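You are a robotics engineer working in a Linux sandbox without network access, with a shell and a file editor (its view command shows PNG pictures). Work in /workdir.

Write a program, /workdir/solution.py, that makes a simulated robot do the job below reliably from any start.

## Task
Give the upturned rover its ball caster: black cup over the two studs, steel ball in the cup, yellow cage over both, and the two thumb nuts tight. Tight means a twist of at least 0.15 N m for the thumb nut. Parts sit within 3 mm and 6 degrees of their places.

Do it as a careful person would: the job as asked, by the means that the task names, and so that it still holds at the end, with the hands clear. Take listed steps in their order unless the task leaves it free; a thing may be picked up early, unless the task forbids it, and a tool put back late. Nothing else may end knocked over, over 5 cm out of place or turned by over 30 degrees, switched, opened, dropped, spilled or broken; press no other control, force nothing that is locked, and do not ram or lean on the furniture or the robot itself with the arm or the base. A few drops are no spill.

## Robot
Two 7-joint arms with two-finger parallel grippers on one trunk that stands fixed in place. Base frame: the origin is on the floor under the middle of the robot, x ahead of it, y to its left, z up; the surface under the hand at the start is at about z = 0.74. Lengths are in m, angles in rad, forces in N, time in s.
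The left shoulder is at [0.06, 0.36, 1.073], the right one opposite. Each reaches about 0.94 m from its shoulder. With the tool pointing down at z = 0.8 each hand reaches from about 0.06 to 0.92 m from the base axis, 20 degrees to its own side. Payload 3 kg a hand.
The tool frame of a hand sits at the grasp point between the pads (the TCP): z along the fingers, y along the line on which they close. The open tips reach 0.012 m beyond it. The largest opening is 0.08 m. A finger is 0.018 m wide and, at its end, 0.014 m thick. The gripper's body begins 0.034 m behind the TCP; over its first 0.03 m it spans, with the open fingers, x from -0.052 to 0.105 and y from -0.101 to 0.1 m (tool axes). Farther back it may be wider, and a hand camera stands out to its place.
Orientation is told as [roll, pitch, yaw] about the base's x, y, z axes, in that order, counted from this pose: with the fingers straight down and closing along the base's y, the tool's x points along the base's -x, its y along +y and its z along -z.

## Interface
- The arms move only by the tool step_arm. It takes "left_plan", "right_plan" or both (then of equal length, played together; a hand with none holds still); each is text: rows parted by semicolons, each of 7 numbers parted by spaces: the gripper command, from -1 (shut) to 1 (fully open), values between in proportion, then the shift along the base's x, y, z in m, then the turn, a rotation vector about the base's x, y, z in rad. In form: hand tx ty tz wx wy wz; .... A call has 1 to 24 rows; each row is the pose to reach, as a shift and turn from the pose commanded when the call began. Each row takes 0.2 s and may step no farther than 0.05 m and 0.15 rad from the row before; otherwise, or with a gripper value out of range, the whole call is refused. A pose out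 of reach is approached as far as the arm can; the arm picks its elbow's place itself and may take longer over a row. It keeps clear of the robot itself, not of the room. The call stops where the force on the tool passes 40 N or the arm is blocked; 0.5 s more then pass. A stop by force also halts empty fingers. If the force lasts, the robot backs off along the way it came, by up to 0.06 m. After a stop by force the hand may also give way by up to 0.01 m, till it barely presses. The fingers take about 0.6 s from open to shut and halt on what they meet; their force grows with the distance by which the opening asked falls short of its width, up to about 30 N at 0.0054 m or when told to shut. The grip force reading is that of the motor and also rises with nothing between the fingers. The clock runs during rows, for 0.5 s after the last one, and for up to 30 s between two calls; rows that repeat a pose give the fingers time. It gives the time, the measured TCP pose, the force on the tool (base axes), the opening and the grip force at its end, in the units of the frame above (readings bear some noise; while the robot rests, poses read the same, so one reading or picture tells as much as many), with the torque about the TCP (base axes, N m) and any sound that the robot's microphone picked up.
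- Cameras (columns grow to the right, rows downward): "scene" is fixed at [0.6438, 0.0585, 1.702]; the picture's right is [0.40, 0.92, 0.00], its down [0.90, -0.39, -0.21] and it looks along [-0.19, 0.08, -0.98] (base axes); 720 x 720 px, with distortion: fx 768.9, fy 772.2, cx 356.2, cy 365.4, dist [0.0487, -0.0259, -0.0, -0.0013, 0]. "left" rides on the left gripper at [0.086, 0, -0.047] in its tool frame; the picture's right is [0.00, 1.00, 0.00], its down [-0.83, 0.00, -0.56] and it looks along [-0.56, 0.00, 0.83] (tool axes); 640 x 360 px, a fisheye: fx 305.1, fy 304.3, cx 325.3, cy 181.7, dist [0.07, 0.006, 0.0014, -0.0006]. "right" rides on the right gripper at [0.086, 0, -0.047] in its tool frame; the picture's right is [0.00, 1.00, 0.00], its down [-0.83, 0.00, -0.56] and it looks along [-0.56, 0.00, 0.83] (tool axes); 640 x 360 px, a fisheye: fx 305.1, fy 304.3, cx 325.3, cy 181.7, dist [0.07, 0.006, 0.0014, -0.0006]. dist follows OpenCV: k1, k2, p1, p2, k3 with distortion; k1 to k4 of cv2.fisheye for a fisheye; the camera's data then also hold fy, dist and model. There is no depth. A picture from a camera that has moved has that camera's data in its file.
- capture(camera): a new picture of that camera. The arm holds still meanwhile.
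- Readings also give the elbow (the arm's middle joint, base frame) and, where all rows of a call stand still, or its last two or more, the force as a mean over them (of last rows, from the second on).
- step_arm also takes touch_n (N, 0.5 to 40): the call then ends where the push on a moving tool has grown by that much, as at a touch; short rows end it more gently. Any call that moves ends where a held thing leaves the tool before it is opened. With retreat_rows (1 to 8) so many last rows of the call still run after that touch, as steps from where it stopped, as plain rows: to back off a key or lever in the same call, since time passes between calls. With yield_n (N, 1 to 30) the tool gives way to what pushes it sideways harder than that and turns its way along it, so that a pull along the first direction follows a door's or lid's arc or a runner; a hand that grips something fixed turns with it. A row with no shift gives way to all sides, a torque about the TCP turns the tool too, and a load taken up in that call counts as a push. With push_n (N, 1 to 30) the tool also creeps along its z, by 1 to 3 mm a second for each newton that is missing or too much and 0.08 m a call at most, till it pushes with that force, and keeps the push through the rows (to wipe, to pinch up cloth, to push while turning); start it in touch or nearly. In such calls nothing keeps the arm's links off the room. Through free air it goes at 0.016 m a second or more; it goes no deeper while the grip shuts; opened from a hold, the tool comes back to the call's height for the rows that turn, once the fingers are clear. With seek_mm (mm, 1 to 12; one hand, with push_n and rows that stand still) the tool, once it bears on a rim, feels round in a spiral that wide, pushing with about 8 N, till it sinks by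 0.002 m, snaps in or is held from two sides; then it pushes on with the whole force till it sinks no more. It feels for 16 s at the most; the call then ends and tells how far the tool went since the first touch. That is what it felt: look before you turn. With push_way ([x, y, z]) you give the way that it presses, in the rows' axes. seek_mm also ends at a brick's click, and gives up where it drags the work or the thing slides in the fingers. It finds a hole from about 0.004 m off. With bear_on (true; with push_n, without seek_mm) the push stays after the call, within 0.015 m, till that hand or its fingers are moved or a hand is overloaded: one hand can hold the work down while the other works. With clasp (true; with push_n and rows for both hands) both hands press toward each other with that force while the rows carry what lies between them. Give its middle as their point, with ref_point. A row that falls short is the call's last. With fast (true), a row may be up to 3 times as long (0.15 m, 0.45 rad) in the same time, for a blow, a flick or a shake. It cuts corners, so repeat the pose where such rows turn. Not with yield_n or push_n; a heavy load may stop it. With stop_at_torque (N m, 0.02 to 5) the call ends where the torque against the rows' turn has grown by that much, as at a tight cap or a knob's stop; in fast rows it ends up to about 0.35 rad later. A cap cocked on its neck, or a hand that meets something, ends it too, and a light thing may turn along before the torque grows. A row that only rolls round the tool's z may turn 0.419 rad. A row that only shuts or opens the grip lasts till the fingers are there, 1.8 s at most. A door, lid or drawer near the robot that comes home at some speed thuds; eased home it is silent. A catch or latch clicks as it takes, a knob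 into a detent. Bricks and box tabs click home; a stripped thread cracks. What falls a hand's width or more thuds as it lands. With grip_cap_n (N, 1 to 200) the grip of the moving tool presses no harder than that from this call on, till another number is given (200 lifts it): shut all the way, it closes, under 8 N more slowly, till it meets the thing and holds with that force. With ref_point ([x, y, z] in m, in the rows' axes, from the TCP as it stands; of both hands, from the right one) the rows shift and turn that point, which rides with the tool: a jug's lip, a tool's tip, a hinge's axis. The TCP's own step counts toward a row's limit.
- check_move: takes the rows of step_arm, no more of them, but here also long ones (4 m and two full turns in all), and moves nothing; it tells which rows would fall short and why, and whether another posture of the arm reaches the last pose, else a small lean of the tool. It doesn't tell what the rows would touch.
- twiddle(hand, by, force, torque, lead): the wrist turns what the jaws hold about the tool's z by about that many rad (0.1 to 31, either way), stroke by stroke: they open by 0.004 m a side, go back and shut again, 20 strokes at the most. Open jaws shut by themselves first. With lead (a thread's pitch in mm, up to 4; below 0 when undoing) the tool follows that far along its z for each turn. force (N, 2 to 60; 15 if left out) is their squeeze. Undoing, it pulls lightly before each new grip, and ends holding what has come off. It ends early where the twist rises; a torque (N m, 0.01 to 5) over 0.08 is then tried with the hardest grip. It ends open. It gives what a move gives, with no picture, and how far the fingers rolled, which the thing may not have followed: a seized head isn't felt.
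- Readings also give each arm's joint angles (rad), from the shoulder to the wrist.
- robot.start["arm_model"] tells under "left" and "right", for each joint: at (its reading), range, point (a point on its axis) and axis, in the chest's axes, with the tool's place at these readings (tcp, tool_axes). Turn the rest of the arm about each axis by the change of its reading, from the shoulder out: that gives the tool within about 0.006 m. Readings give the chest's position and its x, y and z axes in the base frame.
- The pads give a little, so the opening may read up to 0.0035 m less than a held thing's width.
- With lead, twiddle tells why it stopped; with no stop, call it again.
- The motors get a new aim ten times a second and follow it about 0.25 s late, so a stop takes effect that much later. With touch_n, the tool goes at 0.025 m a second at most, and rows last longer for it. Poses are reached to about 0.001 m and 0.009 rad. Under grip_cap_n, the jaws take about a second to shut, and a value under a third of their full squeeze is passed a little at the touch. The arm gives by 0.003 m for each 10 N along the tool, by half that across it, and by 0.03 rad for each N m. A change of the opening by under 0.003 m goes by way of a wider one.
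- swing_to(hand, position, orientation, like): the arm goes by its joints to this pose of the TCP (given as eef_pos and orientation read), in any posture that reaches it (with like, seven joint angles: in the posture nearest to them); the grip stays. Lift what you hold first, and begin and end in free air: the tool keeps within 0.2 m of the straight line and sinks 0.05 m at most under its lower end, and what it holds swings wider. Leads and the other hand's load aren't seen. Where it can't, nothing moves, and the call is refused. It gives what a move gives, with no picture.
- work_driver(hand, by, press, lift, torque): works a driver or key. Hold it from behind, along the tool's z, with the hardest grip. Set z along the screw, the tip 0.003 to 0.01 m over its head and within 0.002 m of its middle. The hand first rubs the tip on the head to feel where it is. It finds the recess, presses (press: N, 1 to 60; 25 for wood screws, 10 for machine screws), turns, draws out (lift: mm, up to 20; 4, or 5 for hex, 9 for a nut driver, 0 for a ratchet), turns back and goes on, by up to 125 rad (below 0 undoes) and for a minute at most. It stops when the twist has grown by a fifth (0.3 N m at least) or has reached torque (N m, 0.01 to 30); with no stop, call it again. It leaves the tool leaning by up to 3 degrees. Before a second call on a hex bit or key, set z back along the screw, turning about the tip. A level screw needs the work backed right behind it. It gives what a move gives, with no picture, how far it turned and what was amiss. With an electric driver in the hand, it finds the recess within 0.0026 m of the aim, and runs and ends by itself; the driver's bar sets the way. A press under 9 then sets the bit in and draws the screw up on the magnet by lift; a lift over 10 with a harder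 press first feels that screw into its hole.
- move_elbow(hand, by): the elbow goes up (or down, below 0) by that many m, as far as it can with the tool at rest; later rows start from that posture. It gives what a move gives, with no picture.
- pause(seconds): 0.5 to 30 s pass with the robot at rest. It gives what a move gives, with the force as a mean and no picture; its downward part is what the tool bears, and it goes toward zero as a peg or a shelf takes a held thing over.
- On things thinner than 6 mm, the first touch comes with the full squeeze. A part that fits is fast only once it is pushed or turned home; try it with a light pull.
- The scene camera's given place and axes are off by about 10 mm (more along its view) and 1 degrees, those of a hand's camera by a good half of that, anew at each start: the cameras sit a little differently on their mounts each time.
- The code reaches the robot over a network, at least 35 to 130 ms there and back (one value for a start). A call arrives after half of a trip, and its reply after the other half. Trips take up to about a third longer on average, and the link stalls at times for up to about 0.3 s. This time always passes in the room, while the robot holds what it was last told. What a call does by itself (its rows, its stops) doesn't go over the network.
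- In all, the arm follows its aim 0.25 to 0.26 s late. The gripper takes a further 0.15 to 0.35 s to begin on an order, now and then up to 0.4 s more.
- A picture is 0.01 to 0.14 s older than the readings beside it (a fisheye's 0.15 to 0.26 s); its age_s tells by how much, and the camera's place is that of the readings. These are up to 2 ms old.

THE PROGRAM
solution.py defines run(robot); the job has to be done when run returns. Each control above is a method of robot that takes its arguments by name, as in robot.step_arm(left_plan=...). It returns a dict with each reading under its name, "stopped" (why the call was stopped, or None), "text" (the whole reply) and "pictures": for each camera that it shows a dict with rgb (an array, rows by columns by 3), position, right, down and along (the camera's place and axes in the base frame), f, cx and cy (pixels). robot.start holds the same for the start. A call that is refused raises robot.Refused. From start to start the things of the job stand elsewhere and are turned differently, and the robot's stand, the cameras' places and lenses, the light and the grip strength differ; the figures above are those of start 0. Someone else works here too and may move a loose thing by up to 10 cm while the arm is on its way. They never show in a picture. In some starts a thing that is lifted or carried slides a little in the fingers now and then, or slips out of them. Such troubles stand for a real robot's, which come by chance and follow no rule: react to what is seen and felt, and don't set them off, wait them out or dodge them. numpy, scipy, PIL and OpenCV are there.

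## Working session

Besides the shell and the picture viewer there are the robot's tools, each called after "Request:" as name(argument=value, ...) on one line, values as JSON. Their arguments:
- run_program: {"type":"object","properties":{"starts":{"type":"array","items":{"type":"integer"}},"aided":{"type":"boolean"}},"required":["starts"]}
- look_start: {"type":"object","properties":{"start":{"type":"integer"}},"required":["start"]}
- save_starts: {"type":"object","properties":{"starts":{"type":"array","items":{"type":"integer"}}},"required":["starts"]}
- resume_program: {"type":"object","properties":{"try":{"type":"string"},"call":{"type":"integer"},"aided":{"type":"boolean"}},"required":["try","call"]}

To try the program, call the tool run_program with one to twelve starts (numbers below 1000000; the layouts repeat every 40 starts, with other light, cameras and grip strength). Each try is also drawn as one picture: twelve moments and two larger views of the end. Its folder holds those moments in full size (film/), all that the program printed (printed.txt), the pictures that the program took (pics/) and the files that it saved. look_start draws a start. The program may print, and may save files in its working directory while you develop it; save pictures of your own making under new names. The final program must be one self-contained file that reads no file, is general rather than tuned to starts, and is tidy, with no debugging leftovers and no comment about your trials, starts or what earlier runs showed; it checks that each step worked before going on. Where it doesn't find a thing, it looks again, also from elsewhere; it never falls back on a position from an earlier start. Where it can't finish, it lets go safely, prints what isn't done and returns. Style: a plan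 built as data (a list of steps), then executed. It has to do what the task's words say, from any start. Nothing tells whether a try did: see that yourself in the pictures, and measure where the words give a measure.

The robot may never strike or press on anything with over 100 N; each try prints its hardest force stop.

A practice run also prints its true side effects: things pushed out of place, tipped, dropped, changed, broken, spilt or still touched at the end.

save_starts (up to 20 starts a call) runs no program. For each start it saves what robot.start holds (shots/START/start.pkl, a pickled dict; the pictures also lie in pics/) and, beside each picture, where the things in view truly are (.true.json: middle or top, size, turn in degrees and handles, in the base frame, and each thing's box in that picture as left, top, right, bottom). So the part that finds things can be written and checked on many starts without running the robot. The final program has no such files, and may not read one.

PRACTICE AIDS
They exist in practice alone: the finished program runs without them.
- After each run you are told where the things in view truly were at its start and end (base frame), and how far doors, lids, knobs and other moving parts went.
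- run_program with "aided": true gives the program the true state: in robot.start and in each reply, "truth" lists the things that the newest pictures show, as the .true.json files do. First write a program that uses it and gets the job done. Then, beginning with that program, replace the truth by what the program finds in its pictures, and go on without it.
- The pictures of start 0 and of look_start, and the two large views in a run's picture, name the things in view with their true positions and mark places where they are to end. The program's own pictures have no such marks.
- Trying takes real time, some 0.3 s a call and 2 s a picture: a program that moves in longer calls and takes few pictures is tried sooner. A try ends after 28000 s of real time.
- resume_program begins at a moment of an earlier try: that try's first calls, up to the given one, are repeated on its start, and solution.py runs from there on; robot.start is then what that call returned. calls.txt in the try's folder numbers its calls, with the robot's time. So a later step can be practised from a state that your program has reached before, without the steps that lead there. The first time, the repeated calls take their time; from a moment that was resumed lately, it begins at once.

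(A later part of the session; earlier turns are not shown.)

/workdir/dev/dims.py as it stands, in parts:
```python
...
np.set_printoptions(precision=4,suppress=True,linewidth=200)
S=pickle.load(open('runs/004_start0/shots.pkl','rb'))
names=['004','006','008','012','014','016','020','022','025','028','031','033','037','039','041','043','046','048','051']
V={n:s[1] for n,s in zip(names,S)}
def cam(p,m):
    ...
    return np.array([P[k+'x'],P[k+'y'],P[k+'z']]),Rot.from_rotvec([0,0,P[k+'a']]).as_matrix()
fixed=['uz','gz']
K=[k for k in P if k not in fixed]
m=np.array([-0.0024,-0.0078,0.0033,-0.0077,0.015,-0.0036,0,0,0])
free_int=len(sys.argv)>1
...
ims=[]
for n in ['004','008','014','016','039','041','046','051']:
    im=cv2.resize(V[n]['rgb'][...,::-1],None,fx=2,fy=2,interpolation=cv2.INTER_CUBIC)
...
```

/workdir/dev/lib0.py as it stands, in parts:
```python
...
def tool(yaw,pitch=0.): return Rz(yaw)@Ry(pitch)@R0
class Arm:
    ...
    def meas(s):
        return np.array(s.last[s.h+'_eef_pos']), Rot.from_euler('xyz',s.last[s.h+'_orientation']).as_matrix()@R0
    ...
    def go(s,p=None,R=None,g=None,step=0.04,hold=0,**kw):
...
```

```bash
cd /workdir; head -n 50 runs/005_start0/printed.txt | cut -c1-700; python3 - <<'E'
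import pickle,numpy as np,cv2
S=pickle.load(open('/workdir/runs/005_start0/shots.pkl','rb'))
g=lambda s:cv2.cvtColor(s[1]['rgb'],cv2.COLOR_RGB2GRAY).astype(np.float32)[20:280,100:540]
for i in range(17):
    if S[i][0]=='x': print(i,np.round(cv2.phaseCorrelate(g(S[i]),g(S[i+1]))[0],2),np.round(S[i+1][1]['position']-S[i][1]['position'],4), np.std(g(S[i])-g(S[i+1])))
E
```

```text
[0.86, -0.36, 0.82] {'stopped': None, 'text': 'every row is in reach', 'every row is in reach': '', 'truth': [{'name': 'upturned rover', 'centre': [0.606, 0.011, 0.787], 'size': [0.196, 0.172, 0.095], 'yaw': -80.0, 'tilt': 0, 'foot_top_z': [0.74, 0.835]}, {'name': 'caster cup', 'centre': [0.638, 0.35, 0.757], 'size': [0.132, 0.042, 0.024], 'yaw': -90.0, 'tilt': 0, 'foot_top_z': [0.745, 0.769]}, {'name': 'steel ball', 'centre': [0.719, 0.167, 0.753], 'size': [0.025, 0.025, 0.025], 'yaw': -4.0, 'tilt': 0, 'foot_top_z': [0.74, 0.765]}, {'name': 'caster cage', 'centre': [0.548, 0.35, 0.763], 'size': [0.132, 0.042, 0.036], 'yaw': -90.0, 'tilt': 0, 'foot_top_z': [0.745, 0.781]}, {'name': 'thumb nu
[0.87, -0.36, 0.82] {'stopped': None, 'text': 'right hand would fall short: row 1 (row 1: the arm is stretched; short by 0.004 m and 0.0 rad; no clear posture reaches the last pose from here; it does with the tool turned by [0.367, -0.367, 0.0] rad about the base axes)', 'right hand would fall short': 'row 1 (row 1: the arm is stretched; short by 0.004 m and 0.0 rad; no clear posture reaches the last pose from here; it does with the tool turned by [0.367, -0.367, 0.0] rad about the base axes)', 'truth': [{'name': 'upturned rover', 'centre': [0.606, 0.011, 0.787], 'size': [0.196, 0.172, 0.095], 'yaw': -80.0, 'tilt': 0, 'foot_top_z': [0.74, 0.835]}, {'name': 'caster cup', 'centre': [0.638, 0.3
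[0.92, -0.36, 0.753] {'stopped': None, 'text': 'right hand would fall short: row 1 (row 1: the arm is stretched; short by 0.07 m and 0.0 rad; no clear posture reaches the last pose from here)', 'right hand would fall short': 'row 1 (row 1: the arm is stretched; short by 0.07 m and 0.0 rad; no clear posture reaches the last pose from here)', 'truth': [{'name': 'upturned rover', 'centre': [0.606, 0.011, 0.787], 'size': [0.196, 0.172, 0.095], 'yaw': -80.0, 'tilt': 0, 'foot_top_z': [0.74, 0.835]}, {'name': 'caster cup', 'centre': [0.638, 0.35, 0.757], 'size': [0.132, 0.042, 0.024], 'yaw': -90.0, 'tilt': 0, 'foot_top_z': [0.745, 0.769]}, {'name': 'steel ball', 'centre': [0.719, 0.167, 0.753], 'si
[0.92, -0.36, 0.753] {'stopped': None, 'text': 'every row is in reach', 'every row is in reach': '', 'truth': [{'name': 'upturned rover', 'centre': [0.606, 0.011, 0.787], 'size': [0.196, 0.172, 0.095], 'yaw': -80.0, 'tilt': 0, 'foot_top_z': [0.74, 0.835]}, {'name': 'caster cup', 'centre': [0.638, 0.35, 0.757], 'size': [0.132, 0.042, 0.024], 'yaw': -90.0, 'tilt': 0, 'foot_top_z': [0.745, 0.769]}, {'name': 'steel ball', 'centre': [0.719, 0.167, 0.753], 'size': [0.025, 0.025, 0.025], 'yaw': -4.0, 'tilt': 0, 'foot_top_z': [0.74, 0.765]}, {'name': 'caster cage', 'centre': [0.548, 0.35, 0.763], 'size': [0.132, 0.042, 0.036], 'yaw': -90.0, 'tilt': 0, 'foot_top_z': [0.745, 0.781]}, {'name': 'thumb n
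[0.92, -0.36, 0.753] {'stopped': None, 'text': 'every row is in reach', 'every row is in reach': '', 'truth': [{'name': 'upturned rover', 'centre': [0.606, 0.011, 0.787], 'size': [0.196, 0.172, 0.095], 'yaw': -80.0, 'tilt': 0, 'foot_top_z': [0.74, 0.835]}, {'name': 'caster cup', 'centre': [0.638, 0.35, 0.757], 'size': [0.132, 0.042, 0.024], 'yaw': -90.0, 'tilt': 0, 'foot_top_z': [0.745, 0.769]}, {'name': 'steel ball', 'centre': [0.719, 0.167, 0.753], 'size': [0.025, 0.025, 0.025], 'yaw': -4.0, 'tilt': 0, 'foot_top_z': [0.74, 0.765]}, {'name': 'caster cage', 'centre': [0.548, 0.35, 0.763], 'size': [0.132, 0.042, 0.036], 'yaw': -90.0, 'tilt': 0, 'foot_top_z': [0.745, 0.781]}, {'name': 'thumb n
[0.92, -0.36, 0.753] {'stopped': None, 'text': 'right hand would fall short: row 1 (row 1: joint 7 at its end (1 is at the shoulder); short by 0.076 m and 0.401 rad; another posture of the arm reaches the last pose)', 'right hand would fall short': 'row 1 (row 1: joint 7 at its end (1 is at the shoulder); short by 0.076 m and 0.401 rad; another posture of the arm reaches the last pose)', 'truth': [{'name': 'upturned rover', 'centre': [0.606, 0.011, 0.787], 'size': [0.196, 0.172, 0.095], 'yaw': -80.0, 'tilt': 0, 'foot_top_z': [0.74, 0.835]}, {'name': 'caster cup', 'centre': [0.638, 0.35, 0.757], 'size': [0.132, 0.042, 0.024], 'yaw': -90.0, 'tilt': 0, 'foot_top_z': [0.745, 0.769]}, {'name': 's
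x None [-0.0003  0.0001  0.0008] [0.0, 0.002, 0.0] [0.5495 0.3492 0.9281] [ 5.600e-01 -6.000e-04 -8.285e-01] [ 8.e-04  1.e+00 -1.e-04] [ 0.0853 -0.0009 -0.0471]
taken
x None [-0.0003  0.0001  0.0008] [0.0, 0.002, 0.0] [0.5494 0.3493 0.9276] [ 5.620e-01 -6.000e-04 -8.272e-01] [ 4.e-04  1.e+00 -4.e-04] [ 0.0854 -0.0008 -0.0466]
x None [-0.0003  0.0001  0.0008] [0.0, 0.002, 0.0] [0.5494 0.3493 0.9276] [ 5.619e-01 -6.000e-04 -8.272e-01] [ 4.e-04  1.e+00 -4.e-04] [ 0.0854 -0.0008 -0.0466]
parts None [-0.0003  0.0001  0.0008] [0.0, 0.002, 0.0] [0.5494 0.3493 0.9276] [ 5.619e-01 -6.000e-04 -8.272e-01] [ 4.e-04  1.e+00 -4.e-04] [ 0.0854 -0.0008 -0.0466]
x None [0.0004 0.     0.0007] [0.0, 0.0, 0.0] [0.5499 0.3496 0.8678] [ 5.619e-01 -7.000e-04 -8.272e-01] [ 5.e-04  1.e+00 -5.e-04] [ 0.0855 -0.0004 -0.0471]
parts None [0.0004 0.     0.0007] [0.0, 0.0, 0.0] [0.5497 0.3499 0.8676] [ 5.620e-01 -7.000e-04 -8.272e-01] [ 5.e-04  1.e+00 -4.e-04] [ 0.0857 -0.0001 -0.0469]
x None [-0.0004  0.0003 -0.0005] [0.0, -0.003, 0.0] [0.4791 0.3499 0.8667] [ 5.639e-01 -4.000e-04 -8.259e-01] [ 2.e-04  1.e+00 -3.e-04] [ 0.0854 -0.0004 -0.0475]
parts None [-0.0004  0.0003 -0.0005] [0.0, -0.003, 0.0] [0.4793 0.3498 0.867 ] [ 5.620e-01 -6.000e-04 -8.271e-01] [ 3.e-04  1.e+00 -4.e-04] [ 0.0852 -0.0005 -0.0478]
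x None [ 0.      0.0003 -0.0001] [-0.003, 0.0, 0.901] [0.5417 0.2825 0.8974] [ 0.3523  0.4384 -0.8269] [-0.7826  0.6225 -0.0035] [ 0.0862 -0.0005 -0.0475]
parts None [ 0.      0.0003 -0.0001] [-0.003, 0.0, 0.901] [0.5415 0.2827 0.8973] [ 0.3535  0.4376 -0.8268] [-0.781   0.6245 -0.0034] [ 0.0862 -0.0002 -0.0474]
x None [ 0.0004  0.0003 -0.0004] [0.001, 0.003, -1.003] [0.5496 0.422  0.8974] [ 0.3026 -0.4714 -0.8284] [0.8432 0.5375 0.002 ] [ 0.0852 -0.     -0.0475]
parts None [ 0.0004  0.0003 -0.0004] [0.001, 0.003, -1.003] [0.5495 0.4217 0.8975] [ 0.3042 -0.4705 -0.8284] [0.8415 0.5404 0.002 ] [ 0.085  -0.0003 -0.0476]
x None [-0.0005 -0.0004 -0.0008] [0.0, 0.504, 0.005] [0.5425 0.3489 0.9423] [ 9.280e-02  1.000e-04 -9.957e-01] [-4.8e-03  1.0e+00 -3.0e-04] [ 0.0857 -0.0004 -0.0477]
parts None [-0.0005 -0.0004 -0.0008] [0.0, 0.504, 0.005] [0.5426 0.3493 0.9424] [ 0.0936 -0.0011 -0.9956] [-0.0015  1.     -0.0013] [ 0.0856 -0.     -0.0478]
x None [0.0003 0.0003 0.0001] [-0.003, 0.399, 1.601] [0.5975 0.289  0.9369] [-0.0046  0.1959 -0.9806] [-0.9995 -0.0307 -0.0014] [ 0.0864 -0.0005 -0.0469]
parts None [0.0003 0.0003 0.0001] [-0.003, 0.399, 1.601] [0.5974 0.2891 0.9368] [-0.0045  0.1959 -0.9806] [-9.996e-01 -2.790e-02 -9.000e-04] [ 0.0862 -0.0004 -0.0469]
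x None [ 0.      0.002  -0.0003] [0.005, 0.0, 2.801] [0.676  0.3231 0.897 ] [-0.5326  0.1838 -0.8262] [-0.3334 -0.9428  0.0052] [ 0.086   0.0004 -0.0473]
parts None [ 0.      0.002  -0.0003] [0.005, 0.0, 2.801] [0.676 0.323 0.897] [-0.5326  0.1838 -0.8262] [-0.3333 -0.9428  0.0052] [ 0.086   0.0005 -0.0473]
rover None [-0.0009 -0.0002 -0.0011] [0.003, 0.002, 0.003] [5.154e-01 8.000e-04 9.969e-01] [ 5.616e-01  2.000e-04 -8.275e-01] [-0.0021  1.     -0.0013] [ 0.0856 -0.     -0.0478]
rover None [ 0.0001 -0.0001 -0.0009] [0.0, 0.0, 0.002] [4.967e-01 7.000e-04 9.264e-01] [ 5.615e-01  2.000e-04 -8.275e-01] [-0.0019  1.     -0.0011] [ 0.0852 -0.0004 -0.0473]
rover None [-0.0006 -0.0013  0.0002] [-0.002, 0.0, 0.002] [ 4.663e-01 -5.000e-04  9.074e-01] [ 5.613e-01  6.000e-04 -8.276e-01] [-2.3e-03  1.0e+00 -8.0e-04] [ 0.0849 -0.0005 -0.0472]
rover None [ 0.0003 -0.      0.0004] [0.002, 0.002, 0.176] [ 0.4872 -0.0104  0.8878] [ 0.5524  0.0988 -0.8277] [-0.1729  0.985   0.0022] [ 0.086  -0.0001 -0.0472]
rover None [-0.0001 -0.0002 -0.0003] [0.002, -0.002, -0.805] [0.4923 0.0622 0.9168] [ 0.393  -0.4034 -0.8263] [0.7175 0.6965 0.0012] [ 0.085  -0.0004 -0.0473]
rover None [ 0.0001  0.0001 -0.0003] [0.003, 0.003, -1.501] [0.5457 0.0864 0.9173] [ 0.0429 -0.5592 -0.8279] [0.9973 0.0736 0.002 ] [ 0.0853 -0.0001 -0.0473]
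rover None [-0.0001  0.0003 -0.0004] [-0.002, 0.0, 0.801] [ 0.492  -0.0602  0.917 ] [ 0.394   0.4013 -0.8269] [-0.7148  0.6993 -0.0011] [ 0.086  -0.0003 -0.0474]
rover None [-0.0002  0.0002 -0.0004] [-0.002, 0.498, -0.005] [0.4994 0.0011 0.9519] [ 1.002e-01 -9.000e-04 -9.949e-01] [ 4.e-04  1.e+00 -8.e-04] [ 0.0852 -0.0009 -0.0474]
rover None [-0.      0.0003 -0.0004] [0.002, -0.298, 0.0] [0.4565 0.001  0.8995] [ 0.7802  0.001  -0.6254] [4.0e-04 1.0e+00 2.1e-03] [ 0.0853 -0.0006 -0.047 ]
rover None [-0.      0.0002 -0.0004] [0.0, 0.396, 1.702] [ 0.5599 -0.0596  0.9564] [-0.0245  0.1981 -0.9798] [-9.920e-01 -1.259e-01 -6.000e-04] [ 0.0866 -0.     -0.047 ]
rover None [-0.0005  0.0006  0.0057] [0.073, 0.227, 2.323] [ 0.6042 -0.0492  0.941 ] [-0.2926  0.2222 -0.9301] [-0.7402 -0.6684  0.0732] [ 0.0863 -0.0002 -0.0472]
0 [ 0.41 -5.16] [-0.0001  0.0001 -0.0005] 20.37105
1 [-0.02  0.04] [0. 0. 0.] 1.9824736
2 [-0.01 -0.03] [0. 0. 0.] 1.3786211
4 [ 0.34 -0.69] [-0.0002  0.0003 -0.0002] 6.504928
6 [0.07 0.19] [ 0.0002 -0.0001  0.0003] 19.029192
8 [-1.43 -0.33] [-0.0002  0.0002 -0.0001] 10.273127
10 [-0.02  0.4 ] [-0.0001 -0.0003  0.0001] 5.660724
12 [1.02 1.28] [0.0001 0.0004 0.0001] 12.077334
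14 [0.86 0.62] [-0.0001  0.0001 -0.0001] 7.3247137
16 [0.15 0.18] [ 0.     -0.0001  0.    ] 7.3974133
```

```bash
cd /workdir; python3 - <<'E'
s=open('dev/dims.py').read()
s=s.replace("runs/004_start0/shots.pkl","runs/005_start0/shots.pkl")
s=s.replace("V={n:s[1] for n,s in zip(names,S)}","V={str(i):s[1] for i,s in enumerate(S)}")
a=s.index("use={"); b=s.index("\n",a)
s=s[:a]+"pa=[str(i) for i,s in enumerate(S) if s[0]=='parts']; ro=[str(i) for i,s in enumerate(S) if s[0]=='rover']; use={'r':ro,'u':pa,'g':pa}\nP.update(rx=.5512,ry=-.0005,ra=-1.389,rf=.030,rb=.132,sr=.0025,sh=.024,ut=.006,gt=.006,uR=.0148,ur=.0094,uH=.024,gR=.019,gr=.0112,gH=.036,L=.0655,gL=.0655,W=.0205,gW=.0205)"+s[b:]
s=s.replace("['004','008','014','016','039','041','046','051']","[pa[1],pa[3],pa[5],pa[7],ro[2],ro[3],ro[7],ro[9]]")
s=s.replace("fixed=['uz','gz']","fixed=[]").replace("m=np.array([-0.0024,-0.0078,0.0033,-0.0077,0.015,-0.0036,0,0,0])","m=np.array([-0.0019,-0.0079,0.0033,-0.0073,0.0113,-0.0038,0,0,0])")
open('dev/dims2.py','w').write(s)
E
python3 dev/dims2.py x; python3 dev/dims2.py
```

```text
0 3444 0.43190327769522585 [-0.002  -0.0083  0.0017 -0.0098  0.0041 -0.0034  0.0034 -2.9341  0.2801]
1 3498 0.42497615173159836 [-0.002  -0.0084  0.0017 -0.0096  0.0042 -0.0036  0.0034 -2.9611  0.1487]
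2 3459 0.3953849323198234 [-0.002  -0.0084  0.0017 -0.0095  0.0052 -0.0034  0.0033 -2.6701  0.1009]
3 3430 0.37805475635563035 [-0.002  -0.0085  0.0019 -0.0087  0.0057 -0.0033  0.0029 -2.5214 -0.2005]
4 3429 0.3766378328512304 [-0.002  -0.0085  0.0019 -0.0083  0.0063 -0.0034  0.0026 -2.3073 -0.3478]
5 3431 0.37860620799451705 [-0.002  -0.0085  0.0019 -0.008   0.0063 -0.0035  0.0025 -2.2896 -0.4656]
r 18 114 0.55; r 19 108 0.47; r 20 104 0.41; r 21 112 0.47; r 22 82 0.59; r 23 130 0.41; r 24 96 0.47; r 25 92 0.32; r 26 109 0.64; r 27 151 0.65; r 28 159 0.62; u 3 156 0.3; u 5 152 0.33; u 7 155 0.26; u 9 138 0.38; u 11 139 0.26; u 13 156 0.32; u 15 107 0.32; u 17 126 0.59; g 3 87 0.26; g 5 104 0.32; g 7 156 0.27; g 9 132 0.35; g 11 137 0.28; g 13 156 0.3; g 15 116 0.28; g 17 154 0.35; {'rx': 551.23, 'ry': -0.09, 'rz': 790.04, 'ra': -1389.71, 'rw': 70.89, 'rf': 29.68, 'rb': 133.01, 's': 51.96, 'sr': 2.87, 'sh': 23.95, 'ux': 638.2, 'uy': 349.28, 'uz': 745.88, 'ua': 1570.21, 'gx': 548.44, 'gy': 349.36, 'gz': 745.9, 'ga': 1570.22, 'L': 65.68, 'W': 20.75, 'ut': 5.38, 'gt': 5.34, 'uhr': 3.55, 'ghr': 3.66, 'hs': 51.94, 'uR': 14.83, 'ur': 9.44, 'uH': 23.44, 'gR': 19.13, 'gr': 11.23, 'gH': 35.39, 'gL': 65.69, 'gW': 20.81}
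0 3444 0.44646815627545694 [-0.0018 -0.0083  0.0022 -0.0086  0.0128 -0.0036  0.     -0.0004 -0.0001]
1 3501 0.44371980977457914 [-0.0018 -0.0083  0.0022 -0.0086  0.0128 -0.0037  0.     -0.0003 -0.0001]
2 3456 0.4082617258497883 [-0.0019 -0.0084  0.0023 -0.0088  0.013  -0.0035  0.     -0.0002 -0.0001]
3 3423 0.3852701565194755 [-0.0019 -0.0084  0.0023 -0.0088  0.0132 -0.0034  0.     -0.0001 -0.0001]
4 3427 0.3789367042344676 [-0.0019 -0.0084  0.0023 -0.0088  0.0132 -0.0035  0.     -0.0001 -0.0001]
5 3423 0.3813826902433165 [-0.0019 -0.0084  0.0023 -0.0089  0.0133 -0.0035  0.     -0.0001 -0.0001]
r 18 112 0.58; r 19 107 0.5; r 20 106 0.4; r 21 114 0.6; r 22 83 0.55; r 23 129 0.35; r 24 97 0.41; r 25 93 0.33; r 26 110 0.6; r 27 147 0.66; r 28 151 0.51; u 3 156 0.29; u 5 152 0.35; u 7 156 0.27; u 9 138 0.41; u 11 139 0.25; u 13 156 0.3; u 15 107 0.39; u 17 126 0.59; g 3 87 0.34; g 5 103 0.41; g 7 156 0.29; g 9 132 0.39; g 11 137 0.28; g 13 156 0.33; g 15 116 0.29; g 17 154 0.38; {'rx': 551.23, 'ry': -0.07, 'rz': 789.98, 'ra': -1390.09, 'rw': 70.95, 'rf': 29.7, 'rb': 133.4, 's': 51.94, 'sr': 2.87, 'sh': 24.05, 'ux': 638.2, 'uy': 349.29, 'uz': 745.91, 'ua': 1569.78, 'gx': 548.45, 'gy': 349.37, 'gz': 745.94, 'ga': 1570.67, 'L': 65.69, 'W': 20.77, 'ut': 5.37, 'gt': 5.32, 'uhr': 3.56, 'ghr': 3.65, 'hs': 51.94, 'uR': 14.82, 'ur': 9.43, 'uH': 23.45, 'gR': 19.11, 'gr': 11.24, 'gH': 35.41, 'gL': 65.71, 'gW': 20.81}
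```

View /workdir/dev/m1.png

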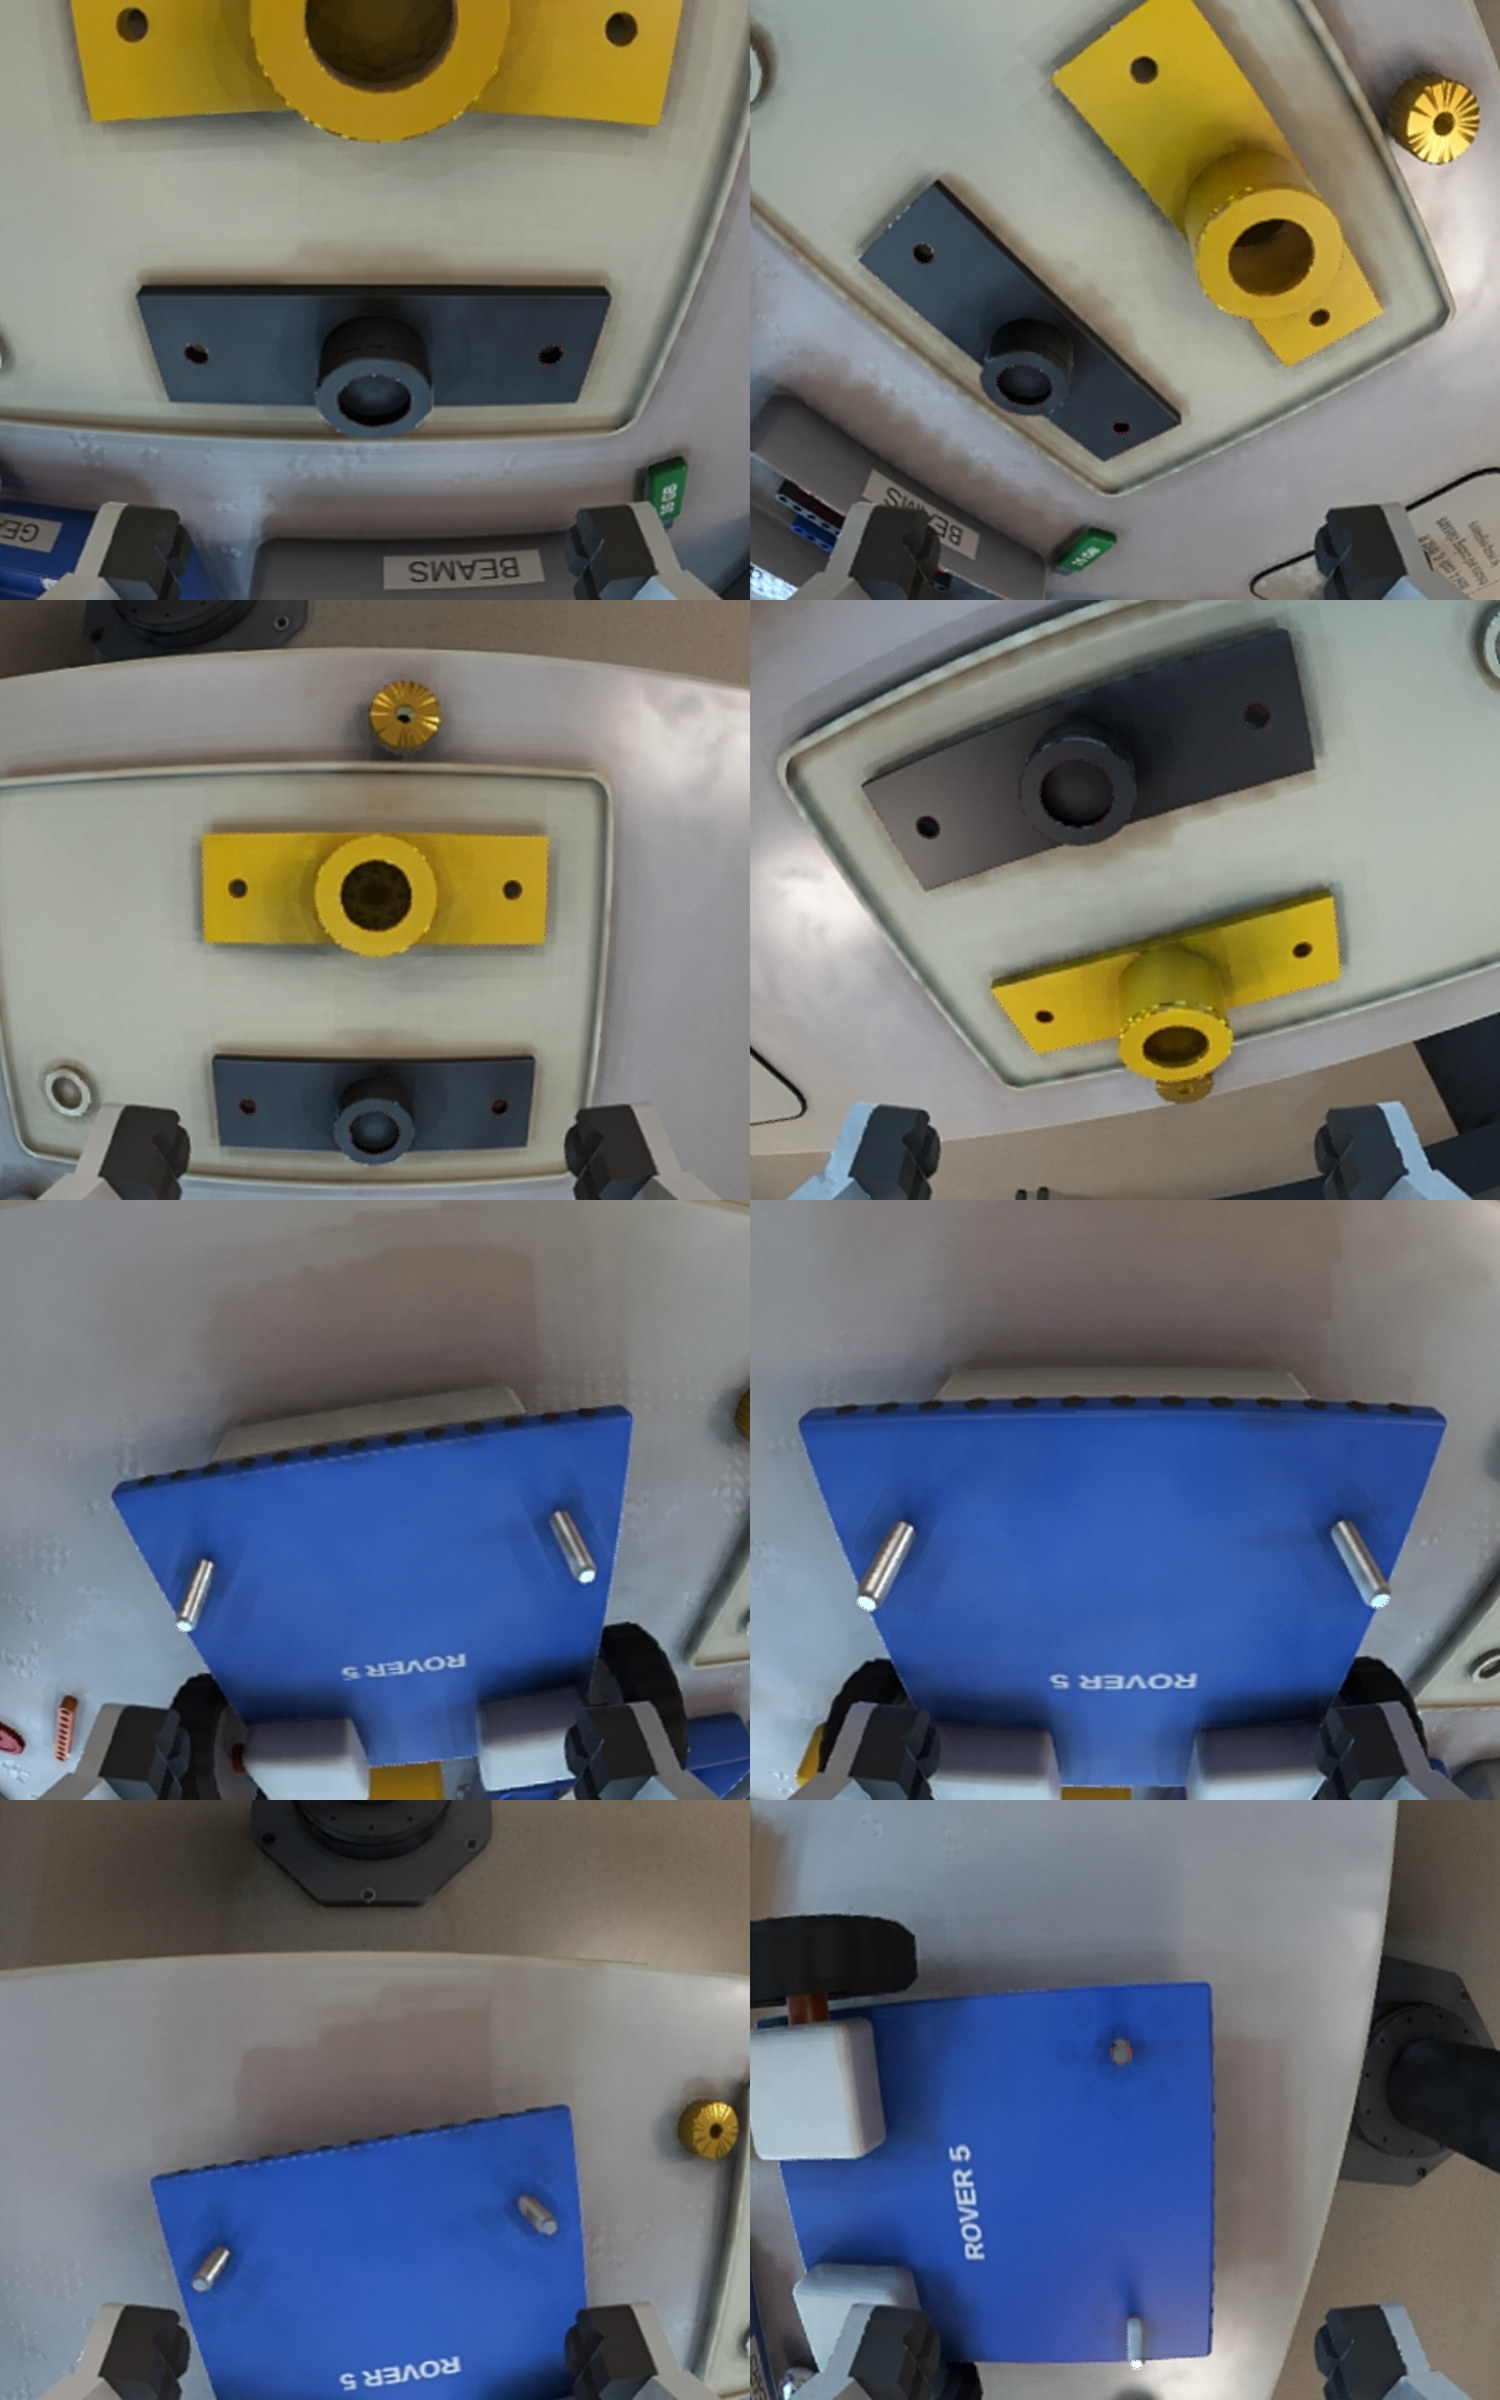

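```bash
cd /workdir; cat >> dev/lib0.py <<'E'
def G(w): return w/0.04-1
def brief(r,h='left'):
    extra=[l for l in r['text'].split('\n') if not l.startswith(('left_','right_','chest','t:')) and 'joints allow' not in l]
    return f"t={r.get('t')} p={r.get(h+'_eef_pos')} o={r.get(h+'_orientation')} F={r.get(h+'_force')} T={r.get(h+'_wrist_torque')} w={r.get(h+'_grip_width')} gf={r.get(h+'_gripper_force')} {extra}"
def fine(A,p,R,n=2):
    A.go(p,R); 
    for i in range(n):
        A.last=A.r.pause(seconds=0.5); q,Q=A.meas(); e=np.array(p)-q; w=Rot.from_matrix(R@Q.T).as_rotvec()
        print('  err',np.round(e*1000,1),np.round(w*1000,1))
        if i<n-1: A.go(A.p+e,Rot.from_rotvec(w).as_matrix()@A.R)
E
cat dev/lib0.py > solution.py; cat >> solution.py <<'E'
def run(robot):
    L=Arm(robot,'left'); Rr=Arm(robot,'right')
    shots=[]
    def snap(tag):
        L.last=robot.pause(seconds=0.6)
        r=robot.capture(camera='left')
        shots.append((tag,r['pictures']['left'],L.meas(),r.get('truth')))
        p=r['pictures']['left']; t,R=L.meas()
        print(tag,brief(L.last),np.round(R.T@(p['position']-t),4))
        print('    ',[(x['name'],x['centre'],x['yaw'],x['tilt']) for x in r['truth'] if x['name'] in('upturned rover','caster cup','caster cage','steel ball','thumb nut')])
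    def say(t): print(t,brief(L.last))
    Rr.go([0.45,-0.45,1.1])
    sm=np.array([0.55123,-0.00007]); a=-1.3901; ya=a+np.pi/2
    for name,xy,zg,wd,dz in [('cup',[0.6382,0.3493],0.765,0.05,0.790-0.745),('ball',[0.719,0.167],0.758,0.04,0.8222-0.7525),('cage',[0.54845,0.3494],0.768,0.055,0.796-0.745)]:
        yy=-0.5 if name=='ball' and 0 else 0
        L.go([*xy,0.88],tool(yy),G(wd)); fine(L,[*xy,zg+0.03],tool(yy)); L.go(L.p-[0,0,0.03],step=0.01); snap('pre '+name)
        L.go(g=-1,hold=1); snap('grip '+name)
        L.go([*xy,0.88]); snap('lifted')
        L.go([*sm,0.89],tool(ya)); snap('over')
        fine(L,[*sm,zg+dz+0.028],tool(ya),3); snap('hover')
        L.go(L.p-[0,0,0.031],step=0.005,touch_n=4); say('down'); snap('down')
        L.go(g=G(wd),hold=2); L.go(L.p+[0,0,0.05],step=0.02); snap('done'); L.go([*sm,0.89])
    xy=[0.483,0.360]; zg=0.754
    L.go([*xy,0.88],tool(0),G(0.04)); fine(L,[*xy,zg+0.03],tool(0)); L.go(L.p-[0,0,0.03],step=0.01); snap('pre nut')
    L.go(g=-1,hold=1); snap('grip nut'); L.go([*xy,0.88]); snap('lifted')
    s=sm+0.052*np.array([np.cos(a),np.sin(a)])
    L.go([*s,0.88],tool(ya+1.57)); fine(L,[*s,0.814+0.014+0.004],tool(ya+1.57),3); snap('hover')
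    L.go(L.p-[0,0,0.015],step=0.003,touch_n=3); say('down'); snap('down')
    L.last=robot.twiddle(hand='left',by=6.28,lead=1.0,torque=0.2); print(L.last['text']); snap('tw')
    pickle.dump(shots,open('shots.pkl','wb'))
E
```

```text
(no output)
```

Request:
run_program(starts=[0], aided=true)

```text
start 0: the program ran to its end; ended at 149 s after 129 calls; force stops 0; side effects: none; picture: runs/006_start0/film.png
truly, at the start (base frame, m): upturned rover middle [0.606, 0.011, 0.787], turned -80.0 degrees; caster cup middle [0.638, 0.35, 0.757], turned -90.0 degrees; steel ball middle [0.719, 0.167, 0.753], turned -4.0 degrees; caster cage middle [0.548, 0.35, 0.763], turned -90.0 degrees; thumb nut middle [0.483, 0.36, 0.746], turned -106.0 degrees; thumb nut middle [0.524, 0.154, 0.746], turned -86.0 degrees; caster parts board middle [0.59, 0.31, 0.745], turned -90.0 degrees; model wheel middle [0.794, -0.05, 0.755], turned -58.0 degrees; nine-hole beam middle [0.76, -0.21, 0.745], turned -28.0 degrees; wheels tray middle [0.82, -0.05, 0.76], turned -90.0 degrees; model wheel middle [0.846, -0.11, 0.755], turned -62.0 degrees
truly, at the end (base frame, m): upturned rover middle [0.605, 0.01, 0.787], turned -80.0 degrees; caster cup middle [0.549, 0.001, 0.802], turned -80.0 degrees; steel ball middle [0.549, 0.001, 0.822], turned 6.0 degrees; caster cage middle [0.549, 0.001, 0.814], turned -80.0 degrees; thumb nut middle [0.559, -0.05, 0.814], turned -8.0 degrees; thumb nut middle [0.524, 0.154, 0.746], turned -86.0 degrees; model wheel middle [0.794, -0.05, 0.755], turned -58.0 degrees; nine-hole beam middle [0.76, -0.21, 0.745], turned -28.0 degrees; wheels tray middle [0.82, -0.05, 0.76], turned -90.0 degrees; thirty-six-tooth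 gear middle [0.78, 0.111, 0.747], turned -78.0 degrees; model wheel middle [0.846, -0.11, 0.755], turned -62.0 degrees; model wheel middle [0.846, 0.01, 0.755], turned -52.0 degrees; twenty-four-tooth gear middle [0.78, 0.17, 0.747], turned -50.0 degrees; thirty-six-tooth gear middle [0.79, -0.29, 0.743], turned -90.0 degrees; gears tray middle [0.81, 0.17, 0.76], turned -90.0 degrees; forty-tooth gear middle [0.78, 0.229, 0.747], turned -126.0 degrees
truly, parts that move: main mouse second button slides from 0 (shut) to 1 (open) mm: -0 at the start, -0 to -0 on the way, -0 at the end
[] [ 0.0864 -0.0004 -0.0476]
     [('upturned rover', [0.606, 0.01, 0.787], -80.0, 0), ('caster cup', [0.551, 0.0, 0.802], -79.0, 0), ('steel ball', [0.551, 0.0, 0.822], 7.0, 1), ('caster cage', [0.551, 0.0, 0.814], -80.0, 0), ('thumb nut', [0.561, -0.052, 0.825], -7.0, 1), ('thumb nut', [0.524, 0.154, 0.746], -86.0, 0)]
stopped stopped in row 4 (left hand): the force on the tool changed by as much as was asked; the commanded pose now lies on the row's line, as far along as the tool got
down t=127.7 p=[0.5603, -0.0508, 0.827] o=[0.0, 0.0, 1.747] F=[-0.8, 0.4, -0.5] T=[0.0, 0.03, -0.02] w=0.0245 gf=29.7 ["stopped in row 4 (left hand): the force on the tool changed by as much as was asked; the commanded pose now lies on the row's line, as far along as the tool got"]
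down t=128.9 p=[0.5604, -0.0508, 0.827] o=[0.0, 0.0, 1.747] F=[0.0, -0.2, 0.3] T=[-0.02, -0.01, 0.0] w=0.0245 gf=30.0 [] [ 0.0862 -0.0001 -0.0474]
     [('upturned rover', [0.606, 0.01, 0.787], -80.0, 0), ('caster cup', [0.551, 0.0, 0.802], -79.0, 0), ('steel ball', [0.551, 0.0, 0.822], 7.0, 1), ('caster cage', [0.551, 0.0, 0.814], -80.0, 0), ('thumb nut', [0.561, -0.052, 0.82], -7.0, 1), ('thumb nut', [0.524, 0.154, 0.746], -86.0, 0)]
t: 148.2
left_eef_pos: [0.559, -0.0514, 0.8274]
left_orientation: [-0.001, -0.003, -1.395]
left_force: [-0.4, 0.3, 0.3]
left_mean force: [0.0, -0.02, 0.06]
left_wrist_torque: [0.05, -0.02, -0.04]
left_grip_width: 0.0385
left_gripper_force: 0.1
left_joint angles: [0.635, 0.628, 0.058, 1.833, -0.047, 0.679, -0.677]
left_elbow: [0.2578, 0.2059, 1.2796]
right_eef_pos: [0.4501, -0.4498, 1.101]
right_orientation: [0.0, 0.0, 0.0]
right_force: [0.7, 0.0, 1.0]
right_mean force: [-0.14, -0.04, -0.13]
right_wrist_torque: [0.0, -0.03, -0.02]
right_grip_width: 0.0803
right_gripper_force: 0.0
right_joint angles: [0.089, -0.496, -0.283, 2.471, -0.145, 1.154, -0.101]
right_elbow: [-0.0192, -0.3919, 1.3898]
chest position: [-0.0, -0.0001, 1.073]
chest axes: [[1.0, 0.0, 0.0], [0.0, 1.0, 0.0], [0.0, 0.0, 1.0]]
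fingers rolled: 6.283
strokes: 3
tw t=149.3 p=[0.559, -0.0514, 0.8274] o=[-0.001, -0.003, -1.395] F=[0.3, -0.1, 0.2] T=[0.0, 0.01, -0.04] w=0.0385 gf=0.0 [] [ 0.0853  0.0001 -0.0471]
     [('upturned rover', [0.605, 0.01, 0.787], -80.0, 0), ('caster cup', [0.549, 0.001, 0.802], -80.0, 0), ('steel ball', [0.549, 0.001, 0.822], 6.0, 1), ('caster cage', [0.549, 0.001, 0.814], -80.0, 0), ('thumb nut', [0.559, -0.05, 0.814], -8.0, 0), ('thumb nut', [0.524, 0.154, 0.746], -86.0, 0)]
```

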